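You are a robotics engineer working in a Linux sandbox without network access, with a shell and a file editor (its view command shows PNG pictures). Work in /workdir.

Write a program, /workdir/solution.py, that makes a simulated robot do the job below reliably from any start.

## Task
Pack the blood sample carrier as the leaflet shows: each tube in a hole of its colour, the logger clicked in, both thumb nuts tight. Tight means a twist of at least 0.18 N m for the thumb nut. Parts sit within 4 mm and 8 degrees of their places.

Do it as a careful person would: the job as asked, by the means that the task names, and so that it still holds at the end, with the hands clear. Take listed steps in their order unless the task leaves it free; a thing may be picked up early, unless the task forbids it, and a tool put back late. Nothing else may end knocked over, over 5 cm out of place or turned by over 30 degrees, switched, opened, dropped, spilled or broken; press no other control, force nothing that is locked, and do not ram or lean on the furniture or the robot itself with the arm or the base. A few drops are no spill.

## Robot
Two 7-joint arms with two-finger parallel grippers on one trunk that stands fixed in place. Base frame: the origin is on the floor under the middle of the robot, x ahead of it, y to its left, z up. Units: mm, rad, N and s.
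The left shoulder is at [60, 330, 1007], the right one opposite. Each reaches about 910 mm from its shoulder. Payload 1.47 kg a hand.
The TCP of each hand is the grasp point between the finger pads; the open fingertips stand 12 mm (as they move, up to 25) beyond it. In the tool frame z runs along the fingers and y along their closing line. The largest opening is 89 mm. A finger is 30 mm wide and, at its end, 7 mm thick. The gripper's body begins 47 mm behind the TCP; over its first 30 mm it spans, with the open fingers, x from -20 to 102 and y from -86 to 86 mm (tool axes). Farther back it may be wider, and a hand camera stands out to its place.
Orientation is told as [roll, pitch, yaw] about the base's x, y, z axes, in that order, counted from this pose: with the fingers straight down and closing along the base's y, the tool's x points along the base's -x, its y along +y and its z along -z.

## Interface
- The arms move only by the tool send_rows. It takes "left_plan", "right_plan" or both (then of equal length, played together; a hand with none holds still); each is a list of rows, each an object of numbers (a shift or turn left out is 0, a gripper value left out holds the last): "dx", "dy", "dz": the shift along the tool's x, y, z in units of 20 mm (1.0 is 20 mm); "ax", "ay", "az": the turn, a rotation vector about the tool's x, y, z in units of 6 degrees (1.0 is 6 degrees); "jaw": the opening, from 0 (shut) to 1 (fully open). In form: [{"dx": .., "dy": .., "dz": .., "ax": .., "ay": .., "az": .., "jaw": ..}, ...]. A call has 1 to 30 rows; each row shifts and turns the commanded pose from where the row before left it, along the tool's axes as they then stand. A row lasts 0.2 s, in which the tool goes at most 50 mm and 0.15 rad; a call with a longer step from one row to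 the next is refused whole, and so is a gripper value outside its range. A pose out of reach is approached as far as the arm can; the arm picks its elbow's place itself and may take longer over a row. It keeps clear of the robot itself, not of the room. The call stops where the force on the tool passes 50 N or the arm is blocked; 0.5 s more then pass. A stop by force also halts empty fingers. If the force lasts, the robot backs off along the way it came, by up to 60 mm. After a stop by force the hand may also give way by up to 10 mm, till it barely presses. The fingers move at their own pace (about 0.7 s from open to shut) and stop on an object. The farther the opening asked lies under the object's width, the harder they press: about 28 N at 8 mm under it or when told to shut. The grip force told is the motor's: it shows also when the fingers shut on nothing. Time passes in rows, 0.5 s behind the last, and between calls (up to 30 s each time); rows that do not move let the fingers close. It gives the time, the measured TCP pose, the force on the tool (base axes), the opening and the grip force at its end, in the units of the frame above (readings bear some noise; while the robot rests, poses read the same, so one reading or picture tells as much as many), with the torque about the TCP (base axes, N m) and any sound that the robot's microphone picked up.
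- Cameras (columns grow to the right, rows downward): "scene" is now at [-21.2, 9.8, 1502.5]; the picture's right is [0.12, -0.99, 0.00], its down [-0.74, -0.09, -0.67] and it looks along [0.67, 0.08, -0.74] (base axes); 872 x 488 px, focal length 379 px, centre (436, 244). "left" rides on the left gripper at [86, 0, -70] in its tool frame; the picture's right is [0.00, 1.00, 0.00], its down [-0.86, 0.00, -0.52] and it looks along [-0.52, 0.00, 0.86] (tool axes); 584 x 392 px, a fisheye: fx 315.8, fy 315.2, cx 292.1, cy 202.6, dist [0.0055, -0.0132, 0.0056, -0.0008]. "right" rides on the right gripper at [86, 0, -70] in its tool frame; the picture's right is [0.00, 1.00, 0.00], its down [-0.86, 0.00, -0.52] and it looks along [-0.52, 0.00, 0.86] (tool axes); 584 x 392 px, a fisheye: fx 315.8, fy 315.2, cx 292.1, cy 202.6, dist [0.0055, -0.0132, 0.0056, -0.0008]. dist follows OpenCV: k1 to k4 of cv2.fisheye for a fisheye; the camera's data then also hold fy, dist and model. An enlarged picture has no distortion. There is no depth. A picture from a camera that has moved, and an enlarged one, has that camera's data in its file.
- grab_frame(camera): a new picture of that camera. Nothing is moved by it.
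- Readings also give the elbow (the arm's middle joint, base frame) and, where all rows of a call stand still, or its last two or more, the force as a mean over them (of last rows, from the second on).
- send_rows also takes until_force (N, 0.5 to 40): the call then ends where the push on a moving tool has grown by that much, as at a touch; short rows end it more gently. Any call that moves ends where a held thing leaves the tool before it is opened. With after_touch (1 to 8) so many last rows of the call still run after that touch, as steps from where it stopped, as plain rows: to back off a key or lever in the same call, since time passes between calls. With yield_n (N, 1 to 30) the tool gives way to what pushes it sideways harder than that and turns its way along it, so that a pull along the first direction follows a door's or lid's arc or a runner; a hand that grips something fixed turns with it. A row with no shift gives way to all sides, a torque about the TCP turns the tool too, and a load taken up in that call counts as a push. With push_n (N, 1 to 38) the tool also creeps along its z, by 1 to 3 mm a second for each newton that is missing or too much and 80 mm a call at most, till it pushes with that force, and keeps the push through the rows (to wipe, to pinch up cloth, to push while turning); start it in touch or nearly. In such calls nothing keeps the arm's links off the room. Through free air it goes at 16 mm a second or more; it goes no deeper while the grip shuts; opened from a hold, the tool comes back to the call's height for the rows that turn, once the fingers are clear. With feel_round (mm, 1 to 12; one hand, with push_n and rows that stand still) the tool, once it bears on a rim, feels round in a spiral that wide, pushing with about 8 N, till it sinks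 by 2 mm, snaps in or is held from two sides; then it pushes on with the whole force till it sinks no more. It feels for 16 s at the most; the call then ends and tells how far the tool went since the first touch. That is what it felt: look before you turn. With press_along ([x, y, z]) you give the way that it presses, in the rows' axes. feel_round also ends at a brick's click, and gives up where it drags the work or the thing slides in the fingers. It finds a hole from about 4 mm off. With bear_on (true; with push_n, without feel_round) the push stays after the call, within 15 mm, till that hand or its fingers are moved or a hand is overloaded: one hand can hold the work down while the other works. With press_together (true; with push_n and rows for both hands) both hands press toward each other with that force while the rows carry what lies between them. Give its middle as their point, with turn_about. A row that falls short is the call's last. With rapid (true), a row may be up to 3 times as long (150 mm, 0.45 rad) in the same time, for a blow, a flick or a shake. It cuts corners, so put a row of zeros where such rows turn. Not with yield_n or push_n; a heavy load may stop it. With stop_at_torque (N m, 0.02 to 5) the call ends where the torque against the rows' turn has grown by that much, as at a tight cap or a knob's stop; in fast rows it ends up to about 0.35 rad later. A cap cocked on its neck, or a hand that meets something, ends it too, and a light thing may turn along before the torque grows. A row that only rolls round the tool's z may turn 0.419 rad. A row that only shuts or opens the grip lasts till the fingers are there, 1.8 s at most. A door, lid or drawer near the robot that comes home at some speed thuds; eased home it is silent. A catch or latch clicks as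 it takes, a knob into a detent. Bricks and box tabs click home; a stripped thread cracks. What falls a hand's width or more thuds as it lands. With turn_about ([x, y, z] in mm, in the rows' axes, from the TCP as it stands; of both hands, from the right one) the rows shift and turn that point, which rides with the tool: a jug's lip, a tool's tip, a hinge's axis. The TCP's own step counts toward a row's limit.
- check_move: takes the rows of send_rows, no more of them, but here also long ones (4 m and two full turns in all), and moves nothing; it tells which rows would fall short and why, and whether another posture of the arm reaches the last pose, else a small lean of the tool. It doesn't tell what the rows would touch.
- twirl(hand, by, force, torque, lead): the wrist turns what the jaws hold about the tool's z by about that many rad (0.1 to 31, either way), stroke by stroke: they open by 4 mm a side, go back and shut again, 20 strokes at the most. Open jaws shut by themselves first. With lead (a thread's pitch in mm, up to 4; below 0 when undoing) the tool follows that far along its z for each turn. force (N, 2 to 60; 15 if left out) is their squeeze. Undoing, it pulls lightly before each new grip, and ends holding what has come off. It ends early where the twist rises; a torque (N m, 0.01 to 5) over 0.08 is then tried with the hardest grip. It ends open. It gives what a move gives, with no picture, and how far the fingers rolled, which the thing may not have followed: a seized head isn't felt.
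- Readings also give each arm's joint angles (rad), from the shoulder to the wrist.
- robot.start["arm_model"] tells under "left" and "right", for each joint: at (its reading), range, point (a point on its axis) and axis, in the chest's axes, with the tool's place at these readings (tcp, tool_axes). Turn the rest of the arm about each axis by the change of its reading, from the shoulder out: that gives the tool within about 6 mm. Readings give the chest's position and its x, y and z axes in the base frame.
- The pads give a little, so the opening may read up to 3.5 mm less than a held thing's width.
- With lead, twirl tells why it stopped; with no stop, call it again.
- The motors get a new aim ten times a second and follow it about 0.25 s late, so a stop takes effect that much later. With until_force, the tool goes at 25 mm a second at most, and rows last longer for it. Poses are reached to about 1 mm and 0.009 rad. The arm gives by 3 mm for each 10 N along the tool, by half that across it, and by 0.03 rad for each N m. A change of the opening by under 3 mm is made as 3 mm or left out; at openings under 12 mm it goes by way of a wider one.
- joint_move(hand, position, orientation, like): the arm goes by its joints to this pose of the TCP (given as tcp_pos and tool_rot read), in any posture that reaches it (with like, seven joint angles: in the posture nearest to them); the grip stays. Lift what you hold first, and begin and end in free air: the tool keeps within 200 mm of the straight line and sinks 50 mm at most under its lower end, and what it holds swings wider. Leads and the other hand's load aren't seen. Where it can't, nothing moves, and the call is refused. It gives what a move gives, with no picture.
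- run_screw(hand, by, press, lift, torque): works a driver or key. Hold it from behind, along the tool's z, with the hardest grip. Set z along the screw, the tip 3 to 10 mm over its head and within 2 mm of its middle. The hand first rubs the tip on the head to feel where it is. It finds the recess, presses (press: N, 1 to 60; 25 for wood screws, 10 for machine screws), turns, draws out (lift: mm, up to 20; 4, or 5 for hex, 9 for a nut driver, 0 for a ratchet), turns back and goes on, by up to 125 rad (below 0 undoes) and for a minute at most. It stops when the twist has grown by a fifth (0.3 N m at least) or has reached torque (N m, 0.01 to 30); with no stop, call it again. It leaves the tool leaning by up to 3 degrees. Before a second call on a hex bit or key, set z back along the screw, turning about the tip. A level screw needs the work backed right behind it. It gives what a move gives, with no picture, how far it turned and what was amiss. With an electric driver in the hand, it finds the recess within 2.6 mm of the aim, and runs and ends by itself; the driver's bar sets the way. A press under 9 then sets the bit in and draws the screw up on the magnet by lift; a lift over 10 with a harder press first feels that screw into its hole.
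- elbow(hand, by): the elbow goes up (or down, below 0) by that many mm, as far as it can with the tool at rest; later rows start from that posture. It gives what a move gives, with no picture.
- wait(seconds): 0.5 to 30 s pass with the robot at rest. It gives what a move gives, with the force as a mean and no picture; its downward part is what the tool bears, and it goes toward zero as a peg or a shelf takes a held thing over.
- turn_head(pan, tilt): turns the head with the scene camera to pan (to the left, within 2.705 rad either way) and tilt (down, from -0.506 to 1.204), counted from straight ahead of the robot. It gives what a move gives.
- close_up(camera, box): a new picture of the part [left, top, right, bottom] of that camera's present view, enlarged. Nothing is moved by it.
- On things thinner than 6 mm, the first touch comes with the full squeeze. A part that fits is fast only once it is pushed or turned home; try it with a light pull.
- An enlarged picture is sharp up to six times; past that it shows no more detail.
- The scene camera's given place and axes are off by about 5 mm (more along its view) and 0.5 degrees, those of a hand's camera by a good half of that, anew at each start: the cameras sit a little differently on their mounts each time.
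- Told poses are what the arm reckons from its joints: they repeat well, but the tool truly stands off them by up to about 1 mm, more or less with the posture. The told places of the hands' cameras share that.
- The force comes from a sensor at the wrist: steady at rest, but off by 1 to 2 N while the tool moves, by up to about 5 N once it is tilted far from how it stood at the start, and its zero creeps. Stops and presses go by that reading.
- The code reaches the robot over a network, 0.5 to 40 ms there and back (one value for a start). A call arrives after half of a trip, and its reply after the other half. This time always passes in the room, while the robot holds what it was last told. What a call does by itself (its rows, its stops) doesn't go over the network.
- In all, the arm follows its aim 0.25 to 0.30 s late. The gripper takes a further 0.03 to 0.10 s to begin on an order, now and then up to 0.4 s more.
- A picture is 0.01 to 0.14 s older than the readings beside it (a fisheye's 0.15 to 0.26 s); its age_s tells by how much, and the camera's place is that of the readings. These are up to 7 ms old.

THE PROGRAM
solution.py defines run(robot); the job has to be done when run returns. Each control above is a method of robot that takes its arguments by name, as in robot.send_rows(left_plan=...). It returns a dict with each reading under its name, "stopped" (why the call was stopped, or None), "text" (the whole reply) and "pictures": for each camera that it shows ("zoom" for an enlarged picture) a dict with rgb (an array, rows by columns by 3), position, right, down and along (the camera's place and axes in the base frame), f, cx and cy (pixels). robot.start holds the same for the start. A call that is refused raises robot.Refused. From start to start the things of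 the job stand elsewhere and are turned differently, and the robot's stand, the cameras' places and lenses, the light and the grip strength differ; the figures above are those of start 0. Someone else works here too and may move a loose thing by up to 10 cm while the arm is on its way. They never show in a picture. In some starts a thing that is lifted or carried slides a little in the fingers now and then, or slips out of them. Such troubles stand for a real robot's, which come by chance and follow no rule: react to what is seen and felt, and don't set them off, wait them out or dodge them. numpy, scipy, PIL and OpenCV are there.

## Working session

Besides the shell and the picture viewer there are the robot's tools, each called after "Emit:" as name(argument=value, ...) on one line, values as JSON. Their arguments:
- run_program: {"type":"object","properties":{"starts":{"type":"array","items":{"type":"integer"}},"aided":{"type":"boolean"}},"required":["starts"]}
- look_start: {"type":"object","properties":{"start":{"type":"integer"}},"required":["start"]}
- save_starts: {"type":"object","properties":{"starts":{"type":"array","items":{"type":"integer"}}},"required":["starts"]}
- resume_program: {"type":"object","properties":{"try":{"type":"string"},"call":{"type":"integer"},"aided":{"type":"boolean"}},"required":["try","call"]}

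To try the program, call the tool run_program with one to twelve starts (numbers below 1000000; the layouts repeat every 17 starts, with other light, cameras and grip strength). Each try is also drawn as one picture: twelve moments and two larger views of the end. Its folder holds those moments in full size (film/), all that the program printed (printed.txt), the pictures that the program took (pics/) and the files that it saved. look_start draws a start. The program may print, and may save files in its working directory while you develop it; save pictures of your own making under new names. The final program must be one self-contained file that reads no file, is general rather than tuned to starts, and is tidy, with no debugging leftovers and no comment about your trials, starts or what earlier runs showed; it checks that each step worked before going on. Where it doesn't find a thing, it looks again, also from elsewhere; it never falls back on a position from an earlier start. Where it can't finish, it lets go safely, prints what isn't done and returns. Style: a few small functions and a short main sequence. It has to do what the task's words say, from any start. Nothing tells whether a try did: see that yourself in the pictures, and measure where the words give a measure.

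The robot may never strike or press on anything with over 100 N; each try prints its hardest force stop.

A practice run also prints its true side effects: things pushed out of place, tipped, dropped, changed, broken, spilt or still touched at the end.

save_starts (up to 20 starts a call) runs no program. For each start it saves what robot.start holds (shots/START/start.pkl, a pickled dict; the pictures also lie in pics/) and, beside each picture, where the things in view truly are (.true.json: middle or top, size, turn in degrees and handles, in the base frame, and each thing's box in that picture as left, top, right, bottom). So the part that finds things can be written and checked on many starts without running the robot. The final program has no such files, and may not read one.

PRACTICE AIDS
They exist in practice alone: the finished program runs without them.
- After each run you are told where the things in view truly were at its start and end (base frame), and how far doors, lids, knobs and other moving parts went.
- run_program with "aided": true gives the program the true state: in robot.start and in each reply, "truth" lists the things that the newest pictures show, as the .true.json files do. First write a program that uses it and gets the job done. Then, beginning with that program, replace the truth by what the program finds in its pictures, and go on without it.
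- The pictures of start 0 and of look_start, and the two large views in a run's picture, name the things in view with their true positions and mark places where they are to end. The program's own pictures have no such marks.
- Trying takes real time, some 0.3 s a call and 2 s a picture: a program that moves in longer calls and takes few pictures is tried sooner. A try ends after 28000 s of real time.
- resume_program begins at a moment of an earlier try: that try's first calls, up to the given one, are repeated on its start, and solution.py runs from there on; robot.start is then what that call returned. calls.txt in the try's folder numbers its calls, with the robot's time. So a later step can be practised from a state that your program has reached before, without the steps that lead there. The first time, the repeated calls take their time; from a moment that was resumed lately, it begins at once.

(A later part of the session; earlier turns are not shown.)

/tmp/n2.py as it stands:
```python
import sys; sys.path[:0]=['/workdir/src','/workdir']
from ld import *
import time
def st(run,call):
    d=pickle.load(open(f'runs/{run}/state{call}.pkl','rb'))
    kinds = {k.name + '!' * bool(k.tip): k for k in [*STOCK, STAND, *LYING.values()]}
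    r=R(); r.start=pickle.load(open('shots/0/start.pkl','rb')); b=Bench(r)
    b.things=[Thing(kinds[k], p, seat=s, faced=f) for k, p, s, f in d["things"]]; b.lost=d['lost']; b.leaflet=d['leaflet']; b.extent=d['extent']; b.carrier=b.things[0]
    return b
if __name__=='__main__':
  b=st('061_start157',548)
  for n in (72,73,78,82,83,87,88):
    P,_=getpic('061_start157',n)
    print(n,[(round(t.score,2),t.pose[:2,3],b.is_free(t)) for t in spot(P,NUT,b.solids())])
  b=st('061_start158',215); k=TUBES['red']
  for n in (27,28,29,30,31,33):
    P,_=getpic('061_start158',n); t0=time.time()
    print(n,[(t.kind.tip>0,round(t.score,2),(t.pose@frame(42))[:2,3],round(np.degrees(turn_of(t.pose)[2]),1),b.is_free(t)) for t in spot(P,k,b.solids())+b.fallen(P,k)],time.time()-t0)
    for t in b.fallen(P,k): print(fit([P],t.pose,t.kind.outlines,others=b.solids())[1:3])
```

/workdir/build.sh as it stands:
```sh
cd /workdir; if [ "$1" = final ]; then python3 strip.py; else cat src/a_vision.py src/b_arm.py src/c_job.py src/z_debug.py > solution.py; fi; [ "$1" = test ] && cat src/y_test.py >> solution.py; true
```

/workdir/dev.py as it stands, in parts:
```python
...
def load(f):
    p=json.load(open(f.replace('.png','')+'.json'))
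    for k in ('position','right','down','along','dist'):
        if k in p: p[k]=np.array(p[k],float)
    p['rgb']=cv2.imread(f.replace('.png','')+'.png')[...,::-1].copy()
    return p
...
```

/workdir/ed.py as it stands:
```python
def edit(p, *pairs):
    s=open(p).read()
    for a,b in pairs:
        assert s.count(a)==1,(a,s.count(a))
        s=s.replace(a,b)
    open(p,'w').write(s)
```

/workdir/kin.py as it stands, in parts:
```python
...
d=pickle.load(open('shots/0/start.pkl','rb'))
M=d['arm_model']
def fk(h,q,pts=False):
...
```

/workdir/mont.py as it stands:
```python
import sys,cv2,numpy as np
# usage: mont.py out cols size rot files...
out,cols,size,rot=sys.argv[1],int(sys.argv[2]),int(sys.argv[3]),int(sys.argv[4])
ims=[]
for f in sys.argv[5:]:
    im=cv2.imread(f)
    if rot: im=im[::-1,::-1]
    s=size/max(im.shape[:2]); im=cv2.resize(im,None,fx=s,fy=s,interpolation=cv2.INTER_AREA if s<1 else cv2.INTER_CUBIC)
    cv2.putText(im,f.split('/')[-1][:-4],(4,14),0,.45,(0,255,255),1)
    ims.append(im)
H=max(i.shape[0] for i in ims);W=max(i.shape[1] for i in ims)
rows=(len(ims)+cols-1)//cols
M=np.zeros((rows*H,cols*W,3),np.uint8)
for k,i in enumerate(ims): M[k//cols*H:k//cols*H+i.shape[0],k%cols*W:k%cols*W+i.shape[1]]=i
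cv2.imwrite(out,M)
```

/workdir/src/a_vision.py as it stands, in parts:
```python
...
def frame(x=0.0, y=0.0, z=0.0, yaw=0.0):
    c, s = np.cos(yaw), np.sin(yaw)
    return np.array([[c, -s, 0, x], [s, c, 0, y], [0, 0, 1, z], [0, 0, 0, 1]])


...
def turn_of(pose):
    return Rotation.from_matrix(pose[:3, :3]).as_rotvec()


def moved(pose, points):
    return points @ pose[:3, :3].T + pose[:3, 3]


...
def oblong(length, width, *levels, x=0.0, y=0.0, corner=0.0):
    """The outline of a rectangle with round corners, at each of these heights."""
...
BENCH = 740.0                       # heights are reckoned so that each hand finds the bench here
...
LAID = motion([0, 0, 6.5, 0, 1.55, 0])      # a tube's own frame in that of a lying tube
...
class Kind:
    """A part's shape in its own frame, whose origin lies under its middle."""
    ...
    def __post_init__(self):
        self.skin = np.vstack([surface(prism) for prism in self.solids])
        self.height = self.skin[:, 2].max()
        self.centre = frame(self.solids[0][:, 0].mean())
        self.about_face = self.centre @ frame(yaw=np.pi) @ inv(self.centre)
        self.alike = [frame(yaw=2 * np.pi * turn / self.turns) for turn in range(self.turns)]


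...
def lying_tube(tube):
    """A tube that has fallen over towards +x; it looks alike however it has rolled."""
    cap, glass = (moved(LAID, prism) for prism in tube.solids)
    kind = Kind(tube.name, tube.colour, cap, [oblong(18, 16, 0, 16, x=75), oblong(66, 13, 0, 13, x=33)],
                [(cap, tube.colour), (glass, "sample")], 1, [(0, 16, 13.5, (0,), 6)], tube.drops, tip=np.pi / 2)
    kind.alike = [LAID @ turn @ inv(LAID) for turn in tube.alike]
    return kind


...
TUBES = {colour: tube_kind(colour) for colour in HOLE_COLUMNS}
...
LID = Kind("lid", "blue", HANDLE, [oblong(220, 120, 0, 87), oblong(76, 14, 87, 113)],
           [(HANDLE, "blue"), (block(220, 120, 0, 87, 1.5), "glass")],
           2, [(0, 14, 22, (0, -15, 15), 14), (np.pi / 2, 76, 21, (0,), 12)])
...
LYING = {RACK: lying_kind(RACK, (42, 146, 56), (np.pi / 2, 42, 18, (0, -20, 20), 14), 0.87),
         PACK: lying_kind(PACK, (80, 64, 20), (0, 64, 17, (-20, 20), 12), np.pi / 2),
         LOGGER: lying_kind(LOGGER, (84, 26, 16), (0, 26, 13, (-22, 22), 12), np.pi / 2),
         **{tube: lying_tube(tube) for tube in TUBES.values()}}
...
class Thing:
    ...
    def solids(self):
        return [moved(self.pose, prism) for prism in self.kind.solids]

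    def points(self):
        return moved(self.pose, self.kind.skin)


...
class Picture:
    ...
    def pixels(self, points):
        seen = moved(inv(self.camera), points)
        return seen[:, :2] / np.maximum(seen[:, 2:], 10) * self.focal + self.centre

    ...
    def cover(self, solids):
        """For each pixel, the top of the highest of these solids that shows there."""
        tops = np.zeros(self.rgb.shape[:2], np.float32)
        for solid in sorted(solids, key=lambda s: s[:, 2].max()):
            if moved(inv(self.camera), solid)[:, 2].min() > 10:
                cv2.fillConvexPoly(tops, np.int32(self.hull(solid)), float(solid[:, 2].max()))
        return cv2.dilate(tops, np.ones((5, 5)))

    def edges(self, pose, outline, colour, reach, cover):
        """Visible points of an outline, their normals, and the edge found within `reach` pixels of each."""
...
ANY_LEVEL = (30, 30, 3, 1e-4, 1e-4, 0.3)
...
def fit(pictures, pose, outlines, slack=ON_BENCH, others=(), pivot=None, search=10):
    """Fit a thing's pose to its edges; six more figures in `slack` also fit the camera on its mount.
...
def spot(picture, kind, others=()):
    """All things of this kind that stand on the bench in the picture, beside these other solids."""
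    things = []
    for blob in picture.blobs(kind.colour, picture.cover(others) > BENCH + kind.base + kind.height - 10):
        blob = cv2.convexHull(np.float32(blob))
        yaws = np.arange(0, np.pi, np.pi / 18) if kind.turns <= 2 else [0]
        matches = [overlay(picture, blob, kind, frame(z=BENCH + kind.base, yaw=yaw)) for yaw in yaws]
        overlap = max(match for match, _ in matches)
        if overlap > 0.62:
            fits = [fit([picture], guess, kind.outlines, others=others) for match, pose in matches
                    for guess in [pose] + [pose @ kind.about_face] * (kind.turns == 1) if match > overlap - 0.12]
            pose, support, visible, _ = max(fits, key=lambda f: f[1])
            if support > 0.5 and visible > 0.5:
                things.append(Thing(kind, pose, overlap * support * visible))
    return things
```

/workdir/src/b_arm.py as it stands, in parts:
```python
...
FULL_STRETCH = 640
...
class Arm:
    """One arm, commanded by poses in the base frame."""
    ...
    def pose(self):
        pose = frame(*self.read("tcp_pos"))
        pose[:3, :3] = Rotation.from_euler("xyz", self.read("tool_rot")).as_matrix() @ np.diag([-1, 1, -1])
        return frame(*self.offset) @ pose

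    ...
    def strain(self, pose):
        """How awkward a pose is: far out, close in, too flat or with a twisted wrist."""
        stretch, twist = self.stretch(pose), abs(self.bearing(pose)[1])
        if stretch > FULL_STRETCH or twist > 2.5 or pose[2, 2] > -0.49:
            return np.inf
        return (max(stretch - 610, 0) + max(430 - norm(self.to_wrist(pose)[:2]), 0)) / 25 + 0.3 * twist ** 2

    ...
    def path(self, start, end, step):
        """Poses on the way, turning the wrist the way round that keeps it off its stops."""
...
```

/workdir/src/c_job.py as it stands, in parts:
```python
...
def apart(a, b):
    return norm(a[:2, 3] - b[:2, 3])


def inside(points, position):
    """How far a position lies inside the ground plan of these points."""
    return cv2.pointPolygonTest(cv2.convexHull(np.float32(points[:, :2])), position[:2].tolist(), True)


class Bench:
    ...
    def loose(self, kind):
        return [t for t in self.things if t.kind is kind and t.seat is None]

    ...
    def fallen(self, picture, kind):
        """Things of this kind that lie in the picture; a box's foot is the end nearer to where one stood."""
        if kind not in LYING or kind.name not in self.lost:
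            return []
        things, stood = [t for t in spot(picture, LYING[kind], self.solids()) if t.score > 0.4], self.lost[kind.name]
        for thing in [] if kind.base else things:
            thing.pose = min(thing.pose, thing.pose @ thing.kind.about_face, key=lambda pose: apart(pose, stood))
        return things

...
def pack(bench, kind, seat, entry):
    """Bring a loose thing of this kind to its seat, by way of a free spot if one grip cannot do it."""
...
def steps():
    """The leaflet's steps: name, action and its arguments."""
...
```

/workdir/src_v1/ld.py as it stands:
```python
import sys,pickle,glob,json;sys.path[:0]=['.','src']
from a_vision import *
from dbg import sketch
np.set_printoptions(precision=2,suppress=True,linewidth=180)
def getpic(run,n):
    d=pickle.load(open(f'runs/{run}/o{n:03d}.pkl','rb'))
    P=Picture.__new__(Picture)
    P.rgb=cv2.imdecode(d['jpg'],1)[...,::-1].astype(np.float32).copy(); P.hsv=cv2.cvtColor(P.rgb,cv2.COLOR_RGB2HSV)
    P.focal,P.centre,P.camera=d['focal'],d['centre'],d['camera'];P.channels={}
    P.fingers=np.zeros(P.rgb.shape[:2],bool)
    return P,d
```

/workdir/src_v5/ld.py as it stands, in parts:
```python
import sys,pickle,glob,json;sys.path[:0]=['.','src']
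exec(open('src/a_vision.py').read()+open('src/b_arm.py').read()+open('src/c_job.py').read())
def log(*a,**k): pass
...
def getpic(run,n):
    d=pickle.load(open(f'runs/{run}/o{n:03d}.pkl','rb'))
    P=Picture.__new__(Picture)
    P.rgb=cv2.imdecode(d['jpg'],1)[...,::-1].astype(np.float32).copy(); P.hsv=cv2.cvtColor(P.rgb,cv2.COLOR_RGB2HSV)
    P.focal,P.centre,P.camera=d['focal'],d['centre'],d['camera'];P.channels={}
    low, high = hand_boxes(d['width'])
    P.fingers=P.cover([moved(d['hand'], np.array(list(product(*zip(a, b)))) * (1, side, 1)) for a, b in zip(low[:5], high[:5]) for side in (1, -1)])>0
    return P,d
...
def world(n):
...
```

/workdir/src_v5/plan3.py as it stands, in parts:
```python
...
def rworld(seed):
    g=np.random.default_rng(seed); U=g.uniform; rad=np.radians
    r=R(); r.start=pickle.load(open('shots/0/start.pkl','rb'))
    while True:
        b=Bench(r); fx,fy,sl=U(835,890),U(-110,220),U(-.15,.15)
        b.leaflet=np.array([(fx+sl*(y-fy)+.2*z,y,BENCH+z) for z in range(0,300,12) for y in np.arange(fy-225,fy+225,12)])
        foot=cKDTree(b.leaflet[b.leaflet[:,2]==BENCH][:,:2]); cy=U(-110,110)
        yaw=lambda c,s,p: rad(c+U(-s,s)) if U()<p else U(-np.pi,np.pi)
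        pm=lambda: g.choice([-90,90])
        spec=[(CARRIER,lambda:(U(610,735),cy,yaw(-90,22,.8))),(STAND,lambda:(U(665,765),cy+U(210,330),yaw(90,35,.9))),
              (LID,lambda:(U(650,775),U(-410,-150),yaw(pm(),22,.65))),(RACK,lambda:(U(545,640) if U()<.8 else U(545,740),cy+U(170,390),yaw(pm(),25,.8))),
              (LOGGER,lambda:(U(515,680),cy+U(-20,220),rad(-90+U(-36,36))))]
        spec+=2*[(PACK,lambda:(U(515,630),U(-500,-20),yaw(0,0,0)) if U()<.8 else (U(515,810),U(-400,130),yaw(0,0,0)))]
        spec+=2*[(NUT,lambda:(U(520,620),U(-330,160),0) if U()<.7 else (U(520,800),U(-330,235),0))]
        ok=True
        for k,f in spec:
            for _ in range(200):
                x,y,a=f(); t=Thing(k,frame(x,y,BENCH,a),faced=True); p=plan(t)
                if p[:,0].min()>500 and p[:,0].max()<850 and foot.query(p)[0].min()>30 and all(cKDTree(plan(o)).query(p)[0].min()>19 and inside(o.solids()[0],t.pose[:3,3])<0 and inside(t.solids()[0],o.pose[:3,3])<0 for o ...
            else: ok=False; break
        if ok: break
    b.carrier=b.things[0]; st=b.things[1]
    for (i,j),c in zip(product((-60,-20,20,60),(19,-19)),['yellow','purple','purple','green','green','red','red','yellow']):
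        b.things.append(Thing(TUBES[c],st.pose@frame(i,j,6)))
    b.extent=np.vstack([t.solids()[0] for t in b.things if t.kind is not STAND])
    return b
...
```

```bash
cd /workdir && for k in "tube" "thumb nut" "rack" "lid" "logger" "cool pack"; do echo -n "$k: "; grep -h "^found .*$k 0 " runs/0[3-6]*/log.txt | sed 's/.* 0 \(0\.[0-9]*\|1\.00\) <.*/\1/' | sort -n | awk '{a[NR]=$1} END{for(i=1;i<=14;i++) printf "%s ",a[i]; print "... median",a[int(NR/2)],"n",NR}'; done
```

```text
tube: 0.48 0.48 0.49 0.52 0.54 0.82 0.84 0.85 0.85 0.86 0.86 0.86 0.86 0.86 ... median 0.93 n 582
thumb nut: 0.79 0.80 0.81 0.83 0.83 0.83 0.84 0.84 0.84 0.85 0.85 0.85 0.86 0.86 ... median 0.94 n 148
rack: 0.87 0.89 0.89 0.89 0.89 0.89 0.90 0.90 0.90 0.90 0.90 0.90 0.91 0.91 ... median 0.94 n 78
lid: 0.44 0.47 0.53 0.57 0.57 0.60 0.60 0.61 0.62 0.63 0.64 0.66 0.67 0.68 ... median 0.74 n 72
logger: 0.87 0.88 0.88 0.89 0.89 0.89 0.89 0.90 0.91 0.91 0.91 0.91 0.92 0.92 ... median 0.94 n 73
cool pack: 0.77 0.78 0.78 0.80 0.81 0.81 0.83 0.83 0.83 0.84 0.84 0.84 0.84 0.85 ... median 0.92 n 147
```

```bash
cd /workdir && nproc && cat > src/plan4.py <<'E'
from ld import *
import time
Arm.look=lambda *a:None
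def sim(n,which,seed):
    g=np.random.default_rng(seed); b=world(n); out=[]; t0=time.time(); on=[False]
    def pick(bench,m):
        bench.things.remove(m.thing)
        if on[0]: out.append(f"{m.arm.name[0]} {np.degrees(np.arccos(-m.grip.pose[2,2]))*np.sign(m.grip.pose[2,0]):.0f}/{m.cost:.0f} d{m.drop}")
    def set_down(bench,m,pose): m.thing.pose=pose; bench.things.append(m.thing); out.append("->")
    def insert(bench,m,entry):
        k=m.thing.kind; goal=m.goal
        if k.tip: goal=goal@LAID; k=TUBES[k.colour]; assert goal[2,2]>.999
        bench.things.append(Thing(k,goal,seat=inv(bench.carrier.pose)@goal))
    pack.__globals__.update(pick=pick,set_down=set_down,insert=insert,sits=lambda *a:1)
    S=list(steps())
    for name,action,*args in S[2:3+which]: action(b,*args)
    name,action,*args=S[3+which]; t=b.loose(args[0])[0]; b.things.remove(t); k=LYING[args[0]]; tree=cKDTree(b.points()[:,:2])
    while True:
        u=g.uniform(); c=t.pose[:2,3]*u+(1-u)*b.carrier.pose[:2,3]+g.normal(0,50,2); pose=frame(*c,BENCH,g.uniform(0,6.3))@frame(-42); p=moved(pose,k.skin)
        if tree.query(p[:,:2])[0].min()>1.5 and all(inside(o.solids()[0],p.mean(0))<0 for o in b.things) and p[:,0].min()>490 and p[:,0].max()<830: break
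    b.things.append(Thing(k,pose)); on[0]=True; t0=time.time(); capgap=tree.query(moved(pose,k.blob)[:,:2])[0].min()
    try: action(b,*args); res='ok '
    except Trouble as e: res='BAD '+str(e)[:14]
    print(n,which,res,f'cap gap {capgap:.0f}',c.round(),round(np.degrees(turn_of(pose)[2])),' '.join(out),f'{time.time()-t0:.0f}s',flush=True)
for n in map(int,sys.argv[1:]):
    for which in (n%8,(n+3)%8): sim(n,which,n*10+which)
E
(for s in "0 1 2 3 4" "5 6 7 8" "9 10 11 12" "13 14 15 16"; do timeout 560 python3 src/plan4.py $s & done; wait) 2>&1 | sort -n
```

```text
2
0 0 BAD no hand can br cap gap 1 [648. 182.] 1  1s
0 3 BAD no hand can br cap gap 11 [604. 144.] -150  2s
1 1 BAD no hand can br cap gap 5 [726.  34.] -6  1s
1 4 BAD no hand can br cap gap 7 [630. 112.] -78  2s
2 2 ok  cap gap 34 [610. 277.] -58 l 5/2 d0 -> l 45/8 d17 2s
2 5 BAD no hand can br cap gap 10 [684. 252.] 149  2s
3 3 BAD no hand can br cap gap 18 [775. 172.] -164  2s
3 6 ok  cap gap 28 [640. 273.] 101 l 0/4 d0 -> l 30/4 d0 2s
4 4 ok  cap gap 26 [664. 185.] 149 l 30/4 d0 0s
4 7 BAD no hand can br cap gap 3 [666. 113.] -74  1s
5 0 BAD no hand can br cap gap 22 [659. 133.] 171  2s
5 5 BAD no hand can br cap gap 10 [711. 158.] 167  2s
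6 1 ok  cap gap 31 [792. 160.] 138 l 15/3 d0 -> l 30/4 d0 1s
6 6 BAD no hand can br cap gap 10 [723. 182.] -169  2s
7 2 ok  cap gap 18 [626. 181.] -109 l 25/5 d0 -> l -30/5 d0 3s
7 7 BAD no hand can br cap gap 2 [789. 196.] 97  1s
8 0 ok  cap gap 31 [619.  97.] -145 r 35/4 d0 0s
8 3 ok  cap gap 24 [698.  30.] 147 l 30/5 d0 0s
9 1 BAD no hand can br cap gap 40 [811. 237.] 75  1s
9 4 BAD no hand can br cap gap 2 [676. 226.] -67  1s
10 2 BAD no hand can br cap gap 16 [684. 234.] -98 -> 2s
10 5 BAD no hand can br cap gap 4 [689. 172.] 85 -> 1s
11 3 BAD no hand can br cap gap 31 [789. 165.] 62  1s
11 6 BAD no hand can br cap gap 13 [734.  62.] -163  1s
12 4 BAD no hand can br cap gap 7 [661. 165.] 22  1s
12 7 BAD no hand can br cap gap 10 [753. 158.] -66  1s
13 0 BAD no hand can br cap gap 20 [750. 116.] -145  1s
13 5 ok  cap gap 70 [793. 259.] 59 l 30/5 d0 -> l 35/6 d0 3s
14 1 ok  cap gap 15 [783. 187.] 123 l 10/5 d0 -> l -30/5 d0 2s
14 6 BAD no hand can br cap gap 12 [587. 202.] -74  2s
15 2 BAD no hand can br cap gap 10 [731. 115.] 134 -> 1s
15 7 BAD no hand can br cap gap 6 [673.   8.] 71 -> 1s
16 0 ok  cap gap 39 [592. 312.] 3 l 10/1 d0 -> l -30/4 d0 1s
16 3 BAD no hand can br cap gap 1 [788. 296.] -137  1s
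```

```bash
cd /workdir && python3 - <<'E'
from ed import edit
edit('src/a_vision.py',
('''    kind = Kind(tube.name, tube.colour, cap, [oblong(18, 16, 0, 16, x=75), oblong(66, 13, 0, 13, x=33)],
                [(cap, tube.colour), (glass, "sample")], 1, [(0, 16, 13.5, (0,), 6)], tube.drops, tip=np.pi / 2)
''','''    kind = Kind(tube.name, tube.colour, cap, [oblong(84, 14, 0, 16, x=42)], [(cap, tube.colour), (glass, "sample")],
                1, [(0, 15, 13.5, (0, -33, 33), 6)], tube.drops, tip=np.pi / 2)
'''),
('''        self.about_face = self.centre @ frame(yaw=np.pi) @ inv(self.centre)
''',''),
('''        yaws = np.arange(0, np.pi, np.pi / 18) if kind.turns <= 2 else [0]
''','''        yaws = np.radians(np.arange(0, 360 / kind.turns, 10)) if kind.turns <= 2 else [0]
'''),
('''            fits = [fit([picture], guess, kind.outlines, others=others) for match, pose in matches
                    for guess in [pose] + [pose @ kind.about_face] * (kind.turns == 1) if match > overlap - 0.12]
''','''            fits = [fit([picture], pose, kind.outlines, others=others) for match, pose in matches if match > overlap - 0.1]
'''))
edit('src/c_job.py',
('''            thing.pose = min(thing.pose, thing.pose @ thing.kind.about_face, key=lambda pose: apart(pose, stood))
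''','''            turned = thing.pose @ thing.kind.centre @ frame(yaw=np.pi) @ inv(thing.kind.centre)
            thing.pose = min(thing.pose, turned, key=lambda pose: apart(pose, stood))
'''))
E
python3 /tmp/n2.py; (for s in "0 1 2 3 4 5 6 7 8" "9 10 11 12 13 14 15 16"; do timeout 560 python3 src/plan4.py $s & done; wait) 2>&1 | sort -n
```

```text
72 [(np.float64(0.61), array([735.43, 155.  ]), True)]
73 []
78 []
82 [(np.float64(0.74), array([735.93, 154.92]), True)]
83 [(np.float64(0.75), array([736.7 , 155.48]), True)]
87 [(np.float64(0.88), array([736.22, 154.98]), True)]
88 [(np.float64(0.85), array([736.84, 155.16]), True)]
27 [] 0.018457889556884766
28 [(True, np.float64(0.41), array([625.34, 183.4 ]), np.float64(173.5), True)] 0.09104394912719727
(np.float64(0.5070422535211268), 0.9102564102564102)
29 [(False, np.float64(0.38), array([642.06, 219.23]), np.float64(-1.7), True), (True, np.float64(0.55), array([624.73, 183.61]), np.float64(174.2), True)] 0.08732295036315918
(np.float64(0.7333333333333333), 0.8181818181818182)
30 [(False, np.float64(0.48), array([641.64, 179.89]), np.float64(1.8), True), (False, np.float64(0.43), array([708.93,  25.71]), np.float64(0.8), False), (True, np.float64(0.74), array([625.01, 184.2 ]), np.float64(174.6), True)] 0.0795440673828125
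(np.float64(0.875), 0.9056603773584906)
31 [] 0.013473987579345703
33 [(True, np.float64(0.58), array([624.44, 182.01]), np.float64(174.8), True)] 0.06061959266662598
(np.float64(0.6794871794871795), 0.9285714285714286)
0 0 ok  cap gap 1 [648. 182.] 1 l 15/2 d0 -> l -30/6 d0 2s
0 3 ok  cap gap 11 [604. 144.] -150 l 0/1 d0 -> l 30/6 d17 2s
1 1 ok  cap gap 58 [630. 150.] -175 r 30/5 d0 0s
1 4 ok  cap gap 7 [630. 112.] -78 l 5/3 d0 -> l -30/7 d0 2s
2 2 ok  cap gap 34 [610. 277.] -58 l 5/4 d0 -> l 45/10 d17 2s
2 5 BAD no hand can br cap gap 10 [684. 252.] 149  1s
3 3 ok  cap gap 18 [775. 172.] -164 l 25/5 d0 -> l 30/6 d0 2s
3 6 ok  cap gap 28 [640. 273.] 101 l 0/4 d0 -> l 30/6 d0 2s
4 4 ok  cap gap 26 [664. 185.] 149 l 30/5 d0 0s
4 7 ok  cap gap 3 [666. 113.] -74 l -5/5 d0 -> l 30/6 d0 2s
5 0 BAD no hand can br cap gap 22 [659. 133.] 171  1s
5 5 BAD no hand can br cap gap 10 [711. 158.] 167  1s
6 1 ok  cap gap 31 [792. 160.] 138 l 35/8 d17 0s
6 6 BAD no hand can br cap gap 10 [723. 182.] -169  1s
7 2 ok  cap gap 18 [626. 181.] -109 l 0/2 d0 -> l 30/6 d0 2s
7 7 BAD no hand can br cap gap 2 [789. 196.] 97  1s
8 0 ok  cap gap 31 [619.  97.] -145 r 35/5 d0 0s
8 3 ok  cap gap 24 [698.  30.] 147 l 30/7 d0 0s
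9 1 BAD no hand can br cap gap 40 [811. 237.] 75  1s
9 4 ok  cap gap 1 [770. 251.] 155 l 20/3 d0 -> l 30/5 d0 2s
10 2 ok  cap gap 16 [684. 234.] -98 -> l 5/4 d0 -> r 35/7 d0 2s
10 5 BAD no hand can br cap gap 4 [689. 172.] 85 -> 1s
11 3 BAD no hand can br cap gap 31 [789. 165.] 62  1s
11 6 ok  cap gap 13 [734.  62.] -163 l 20/5 d0 -> r -30/8 d0 2s
12 4 ok  cap gap 1 [625. 158.] -55 l 35/7 d0 -> l 30/6 d0 2s
12 7 ok  cap gap 10 [753. 158.] -66 l 25/3 d0 -> l 30/6 d0 2s
13 0 BAD no hand can br cap gap 20 [750. 116.] -145  1s
13 5 ok  cap gap 70 [793. 259.] 59 l 30/6 d0 -> l 30/8 d8 2s
14 1 ok  cap gap 15 [783. 187.] 123 l 15/3 d0 -> r 35/6 d0 2s
14 6 ok  cap gap 12 [587. 202.] -74 l 5/3 d0 -> l -30/8 d0 3s
15 2 ok  cap gap 10 [731. 115.] 134 -> l 5/3 d0 -> l -30/8 d0 2s
15 7 BAD no hand can br cap gap 6 [673.   8.] 71 -> 1s
16 0 ok  cap gap 39 [592. 312.] 3 l 10/1 d0 -> l -30/6 d0 2s
16 3 ok  cap gap 1 [788. 296.] -137 l 20/7 d0 -> l 30/7 d0 2s
```

```bash
cd /workdir && python3 - <<'E'
import pickle
s=pickle.load(open('shots/0/start.pkl','rb'))
for j in s['arm_model']['left']['joints'] if 'joints' in s['arm_model']['left'] else s['arm_model']['left']: print(j)
from ed import edit
edit('src/b_arm.py',
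('''        if stretch > FULL_STRETCH or twist > 2.5 or pose[2, 2] > -0.49:''','''        if stretch > FULL_STRETCH or twist > 2.5 or pose[2, 2] > -0.49 or pose[2, 0] < -0.6:'''))
E
(for s in "0 1 2 3 4 5 6 7 8" "9 10 11 12 13 14 15 16"; do timeout 560 python3 src/plan4.py $s & done; wait) 2>&1 | sort -n
```

```text
at
range
point
axis
slides
tcp
tool_axes
0 0 ok  cap gap 1 [648. 182.] 1 l 15/2 d0 -> l -30/6 d0 2s
0 3 ok  cap gap 11 [604. 144.] -150 l 0/2 d0 -> l -30/7 d0 1s
1 1 ok  cap gap 58 [630. 150.] -175 r -30/8 d0 0s
1 4 ok  cap gap 7 [630. 112.] -78 l 5/3 d0 -> l -30/7 d0 1s
2 2 ok  cap gap 34 [610. 277.] -58 l 5/4 d0 -> l -30/10 d17 1s
2 5 BAD no hand can br cap gap 10 [684. 252.] 149  1s
3 3 ok  cap gap 18 [775. 172.] -164 l 25/5 d0 -> l -30/8 d0 1s
3 6 ok  cap gap 28 [640. 273.] 101 l 0/4 d0 -> l -30/8 d0 1s
4 4 ok  cap gap 26 [664. 185.] 149 l 55/10 d0 0s
4 7 ok  cap gap 3 [666. 113.] -74 l 35/4 d0 -> l -30/8 d0 1s
5 0 BAD no hand can br cap gap 22 [659. 133.] 171  1s
5 5 BAD no hand can br cap gap 10 [711. 158.] 167  1s
6 1 ok  cap gap 31 [792. 160.] 138 l 15/5 d0 -> l -30/7 d0 1s
6 6 BAD no hand can br cap gap 10 [723. 182.] -169  1s
7 2 ok  cap gap 18 [626. 181.] -109 l 10/2 d0 -> l -30/7 d0 1s
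7 7 BAD no hand can br cap gap 2 [789. 196.] 97  1s
8 0 ok  cap gap 31 [619.  97.] -145 l -30/8 d0 0s
8 3 ok  cap gap 24 [698.  30.] 147 l 25/4 d0 -> l -30/9 d0 2s
9 1 BAD no hand can br cap gap 40 [811. 237.] 75  1s
9 4 ok  cap gap 1 [770. 251.] 155 l 20/3 d0 -> r -30/8 d0 1s
10 2 ok  cap gap 16 [684. 234.] -98 -> l -5/5 d0 -> l -30/7 d0 1s
10 5 BAD no hand can br cap gap 4 [689. 172.] 85 -> 1s
11 3 BAD no hand can br cap gap 31 [789. 165.] 62  1s
11 6 ok  cap gap 13 [734.  62.] -163 l 20/5 d0 -> r -30/8 d0 1s
12 4 ok  cap gap 1 [625. 158.] -55 l 35/7 d0 -> l -30/8 d0 1s
12 7 ok  cap gap 10 [753. 158.] -66 l 25/3 d0 -> l -30/8 d0 1s
13 0 BAD no hand can br cap gap 20 [750. 116.] -145  1s
13 5 ok  cap gap 70 [793. 259.] 59 l 30/6 d0 -> l -30/10 d8 1s
14 1 ok  cap gap 15 [783. 187.] 123 l 15/4 d0 -> l -30/7 d0 1s
14 6 ok  cap gap 12 [587. 202.] -74 l 5/3 d0 -> l -30/8 d0 2s
15 2 ok  cap gap 10 [731. 115.] 134 -> l 5/3 d0 -> l -30/8 d0 1s
15 7 BAD no hand can br cap gap 6 [673.   8.] 71 -> 1s
16 0 ok  cap gap 39 [592. 312.] 3 l 10/1 d0 -> l -30/6 d0 1s
16 3 ok  cap gap 1 [788. 296.] -137 l 20/7 d0 -> l -30/7 d0 1s
```

```bash
cd /workdir && python3 dropt.py 058_start149 387 12 99 'pass' >/dev/null; python3 dropt.py 061_start158 215 6 2 'bench.review(); bench.survey()'
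```

```text
(no output)
```

Emit:
resume_program(try="061_start158", call=215)

```text
start 158: the program ran to its end; ended at 396 s after 90 calls; force stops 0; side effects: none; picture: runs/062_start158/film.png
truly, at the start (base frame, mm): sample carrier middle [710.0, 8.0, 803.0], turned -80.0 degrees; white tube rack middle [550.0, 278.0, 761.0], turned -80.0 degrees; carrier lid middle [685.0, -394.0, 796.0], turned 167.0 degrees; purple sample tube middle [671.0, 251.0, 788.0], turned -88.0 degrees; purple sample tube middle [711.0, 212.0, 788.0], turned -88.0 degrees; red sample tube middle [668.0, 331.0, 788.0], turned -38.0 degrees; red sample tube middle [708.0, 292.0, 788.0], turned -38.0 degrees; yellow sample tube middle [673.0, 211.0, 788.0], turned -113.0 degrees; yellow sample tube middle [706.0, 332.0, 788.0], turned -113.0 degrees; green sample tube middle [670.0, 291.0, 788.0], turned -63.0 degrees; green sample tube middle [709.0, 252.0, 788.0], turned -63.0 degrees; cool pack middle [559.0, -252.0, 784.0], turned 174.0 degrees; cool pack middle [677.0, -223.0, 784.0], turned -150.0 degrees; temperature logger middle [587.0, 110.0, 782.0], turned -102.0 degrees; thumb nut middle [772.0, -167.0, 749.0], turned -155.0 degrees; thumb nut middle [525.0, 120.0, 749.0], turned -52.0 degrees
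truly, at the end (base frame, mm): sample carrier middle [710.0, 8.0, 803.0], turned -80.0 degrees; white tube rack middle [688.0, 5.0, 773.0], turned -80.0 degrees; carrier lid middle [685.0, -394.0, 796.0], turned 167.0 degrees; purple sample tube middle [665.0, 48.0, 802.0], turned -80.0 degrees; purple sample tube middle [693.0, 55.0, 802.0], turned -139.0 degrees; red sample tube middle [699.0, 23.0, 802.0], turned -118.0 degrees; red sample tube middle [671.0, 19.0, 802.0], turned 63.0 degrees; yellow sample tube middle [673.0, 212.0, 788.0], turned -113.0 degrees; yellow sample tube middle [705.0, -9.0, 802.0], turned 168.0 degrees; green sample tube middle [670.0, 292.0, 788.0], turned -63.0 degrees; green sample tube middle [710.0, 253.0, 788.0], turned -63.0 degrees; cool pack middle [559.0, -252.0, 784.0], turned 174.0 degrees; cool pack middle [677.0, -223.0, 784.0], turned -150.0 degrees; temperature logger middle [587.0, 110.0, 782.0], turned -102.0 degrees; thumb nut middle [772.0, -167.0, 749.0], turned -155.0 degrees; thumb nut middle [525.0, 120.0, 749.0], turned -52.0 degrees
```

```bash
cd /workdir && cut -c1-200 runs/062_start158/log.txt; R=runs/062_start158; python3 mont.py m.png 3 420 0 $R/o007.jpg $R/o008.jpg $R/o009.jpg $R/o010.jpg $R/o011.jpg $R/o012.jpg
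```

```text
review 0.98 <709.9 8.6 739.7|0.0 0.0 -80.1> <709.8 8.3 740.0|0.0 0.0 -80.0> #1
review 0.98 <709.9 8.6 739.7|0.0 0.0 -80.1> <709.8 8.3 740.0|0.0 0.0 -80.0> #2
found red tube 1.57 0.73 <666.9 179.5 740.0|0.0 0.0 174.4> 
survey #3
survey #4
survey #5
survey #6
##### put in a red tube 241 
== red tube right 8.26 width 15 lean 30.00 drop 0 [-0.1 0.1 0.5 1.5 -0.2 1.2 0.5] 
  at red tube 0.68 <667.5 179.8 740.0|-0.0 0.0 175.2> #7
  at red tube 0.67 <668.5 179.5 740.0|-0.0 0.0 175.1> #8
  gripped 16.00 26.20 <-0.2 0.0 0.3|0.0 -0.2 -0.2> 
  held 0.44 <0.3 0.1 -0.3|0.0 1.1 0.9> carrier 0.96 <709.6 8.2 740.0|0.0 0.0 -79.9> #9
    gap [-0.3 0.1 30.2] [0.001 0.006 -0.006] [0.1, 1.4, -4.1] 
    gap [-0.3 0.3 -1.4] [0.000 0.005 -0.005] [-0.4, 0.8, -2.3] 
  placed 1.00 <-0.0 -0.6 0.5|-0.0 0.0 0.0> rival 0 <1.0 2.7 33.6|-2.7 -1.1 0.3> #10
##### put in a yellow tube 271 
== yellow tube left 2.66 width 16 lean 25.00 drop 0 [0.2 0.1 -0.6 1.7 0.1 1.2 -0.4] 
  at yellow tube 1.00 <706.8 333.0 746.0|-0.0 -0.0 -1.0> #11
  at yellow tube 1.00 <707.1 333.3 746.0|-0.0 -0.0 -1.0> #12
  gripped 16.00 26.10 <0.4 0.6 -0.6|-0.0 0.2 0.1> 
  held 0.92 <0.2 0.5 0.3|-0.1 0.2 -0.1> carrier 0.97 <709.9 8.7 740.0|0.0 0.0 -80.0> #13
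    gap [-0.1 0.3 29.7] [0.003 0.001 -0.003] [-0.3, -0.1, 0.2] 
    gap [0.4 0.0 0.8] [0.002 -0.002 -0.005] [-0.5, 0.2, 3.4] 
  placed 1.00 <-0.3 -0.4 0.4|0.0 -0.1 -0.1> rival 0 <-1.1 3.8 39.5|3.6 -3.2 0.7> #14
```

View /workdir/m.png

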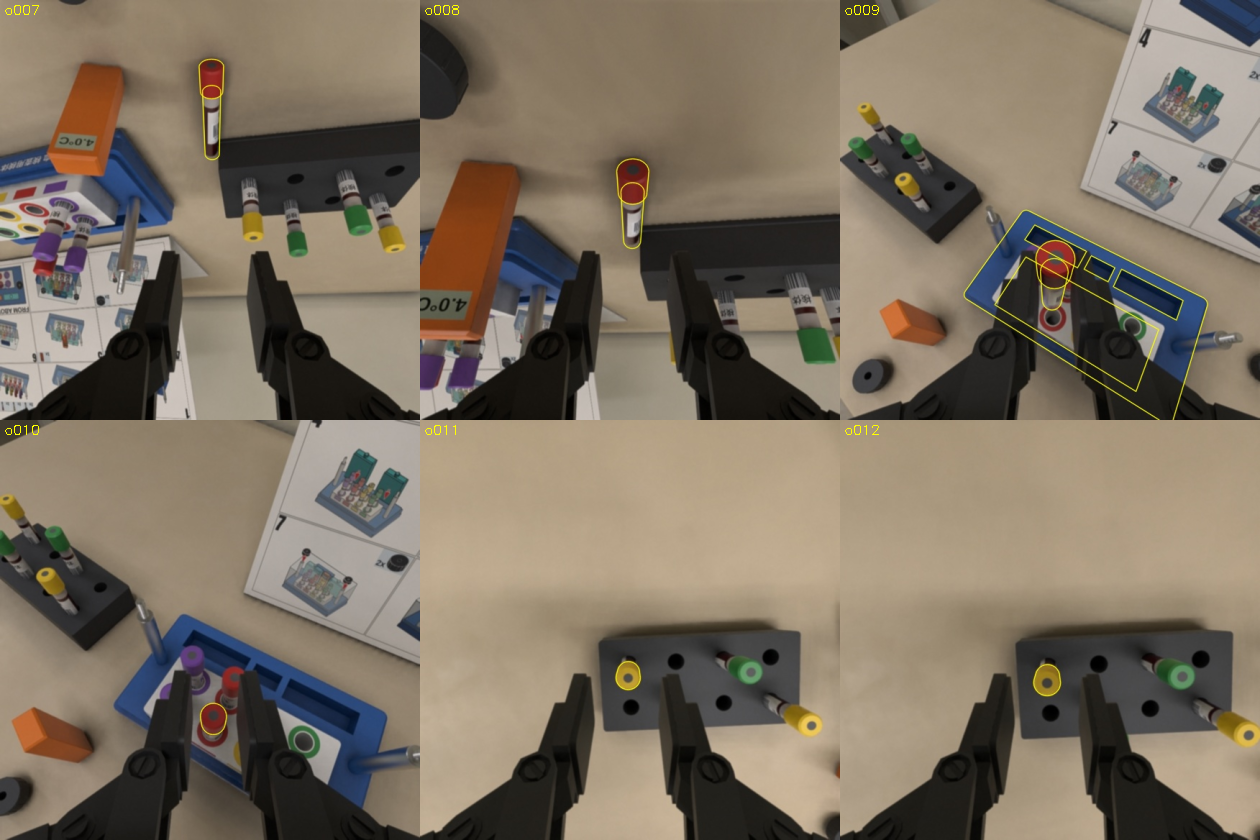

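```bash
cd /workdir && python3 dropt.py 061_start157 548 17 9 'bench.review(); bench.survey()'
```

```text
(no output)
```

Emit:
resume_program(try="061_start157", call=548)

```text
start 157: the program crashed; ended at 730 s after 10 calls; force stops 0; side effects: none; picture: runs/063_start157/film.png
truly, at the start (base frame, mm): sample carrier middle [665.0, -26.0, 803.0], turned -84.0 degrees; white tube rack middle [551.0, 216.0, 761.0], turned 82.0 degrees; carrier lid middle [676.0, -331.0, 796.0], turned 95.0 degrees; purple sample tube middle [718.0, 261.0, 788.0], turned -115.0 degrees; purple sample tube middle [735.0, 208.0, 788.0], turned -115.0 degrees; red sample tube middle [752.0, 333.0, 788.0], turned -65.0 degrees; red sample tube middle [769.0, 281.0, 788.0], turned -65.0 degrees; yellow sample tube middle [701.0, 225.0, 788.0], turned -140.0 degrees; yellow sample tube middle [786.0, 317.0, 788.0], turned -140.0 degrees; green sample tube middle [735.0, 297.0, 788.0], turned -90.0 degrees; green sample tube middle [752.0, 245.0, 788.0], turned -90.0 degrees; cool pack middle [543.0, -398.0, 784.0], turned 125.0 degrees; cool pack middle [537.0, -251.0, 784.0], turned -178.0 degrees; temperature logger middle [527.0, 38.0, 782.0], turned -93.0 degrees; thumb nut middle [561.0, -185.0, 749.0], turned -64.0 degrees; thumb nut middle [787.0, 84.0, 749.0], turned -7.0 degrees
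truly, at the end (base frame, mm): sample carrier middle [663.0, -25.0, 803.0], turned -85.0 degrees; white tube rack middle [640.0, -27.0, 773.0], turned -84.0 degrees; carrier lid middle [664.0, -25.0, 822.0], turned 95.0 degrees; purple sample tube middle [650.0, 23.0, 802.0], turned -137.0 degrees; purple sample tube middle [622.0, 20.0, 802.0], turned -79.0 degrees; red sample tube middle [624.0, -13.0, 802.0], turned -82.0 degrees; red sample tube middle [653.0, -10.0, 802.0], turned -119.0 degrees; yellow sample tube middle [628.0, -44.0, 802.0], turned -135.0 degrees; yellow sample tube middle [657.0, -41.0, 802.0], turned 135.0 degrees; green sample tube middle [660.0, -73.0, 802.0], turned -175.0 degrees; green sample tube middle [631.0, -76.0, 802.0], turned -81.0 degrees; cool pack middle [692.0, 32.0, 796.0], turned 95.0 degrees; cool pack middle [702.0, -74.0, 796.0], turned 95.0 degrees; temperature logger middle [697.0, -22.0, 794.0], turned -84.0 degrees; thumb nut middle [654.0, 69.0, 866.0], turned -27.0 degrees; thumb nut middle [737.0, 155.0, 749.0], turned -6.0 degrees
Traceback (most recent call last):
  File "solution.py", line 1339, in run
    bench.review(); bench.survey()
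    ~~~~~~~~~~~~^^
  File "solution.py", line 769, in review
    raise Trouble("the carrier does not show")
<run_path>.Trouble: the carrier does not show
```

```bash
cd /workdir && cat runs/063_start157/log.txt; cat > /tmp/n3.py <<'E'
import sys; sys.path[:0]=['/workdir/src','/workdir','/tmp']
from n2 import *
def show(run,ns,kind,slack=ANY_LEVEL,size=620):
    Ps=[getpic(run,n) for n in ns]; pose=Ps[0][1]['draw'][0][0]; Ps=[p for p,_ in Ps]
    pose,s,v,_=fit(Ps,pose,kind.outlines,slack,search=20); print(run,ns,s,v,pose[:3,3])
    out=[]
    for P in Ps:
        print('  alone',fit([P],pose,kind.outlines,slack)[1],fit([P],pose,kind.outlines,slack)[0][:3,3])
        im=cv2.resize(np.uint8(P.rgb[...,::-1].clip(0,255)),None,fx=2,fy=2,interpolation=cv2.INTER_CUBIC)
        for o in kind.outlines:
            pts,nr,f,_=P.edges(pose,*o,2,P.cover([])); px=P.pixels(moved(pose,pts)); e=((f-px)*nr).sum(1)
            pts,nr,f5,_=P.edges(pose,*o,6,P.cover([]))
            for p,q,x in zip(px,f5,e):
                cv2.circle(im,tuple(np.int32(p*2+.5)),1,(0,255,0) if abs(x)<1.3 else (0,0,255),-1)
                if not abs(x)<1.3 and np.isfinite(q).all(): cv2.circle(im,tuple(np.int32(q*2+.5)),1,(255,255,0),-1)
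        c=np.int32(P.pixels(moved(pose,np.array([[0,0,60.]])))[0]*2); r=380
        out.append(cv2.resize(cv2.copyMakeBorder(im,r,r,r,r,0)[c[1]:c[1]+2*r,c[0]:c[0]+2*r],(size,size),interpolation=cv2.INTER_AREA))
    return np.hstack(out)
if __name__=='__main__': cv2.imwrite('m.png',show('063_start157',(1,2),LID))
E
python3 /tmp/n3.py
```

```text
review 0.39 <663.1 -24.9 764.5|0.0 0.0 -84.9> <664.4 -26.1 766.0|0.0 0.0 -84.2> #1
review 0.39 <663.1 -24.9 764.5|0.0 0.0 -84.9> <664.4 -26.1 766.0|0.0 0.0 -84.2> #2
review 0.45 <652.4 -25.6 738.6|0.0 0.0 -84.9> <664.4 -26.1 740.0|0.0 0.0 -84.2> #3
review 0.45 <652.4 -25.6 738.6|0.0 0.0 -84.9> <664.4 -26.1 740.0|0.0 0.0 -84.2> #4
063_start157 (1, 2) 0.3924205378973105 1.0 [662.93 -24.88 764.53]
  alone 0.8606356968215159 [661.97 -24.73 765.09]
  alone 0.8832116788321168 [663.79 -25.55 765.83]
```

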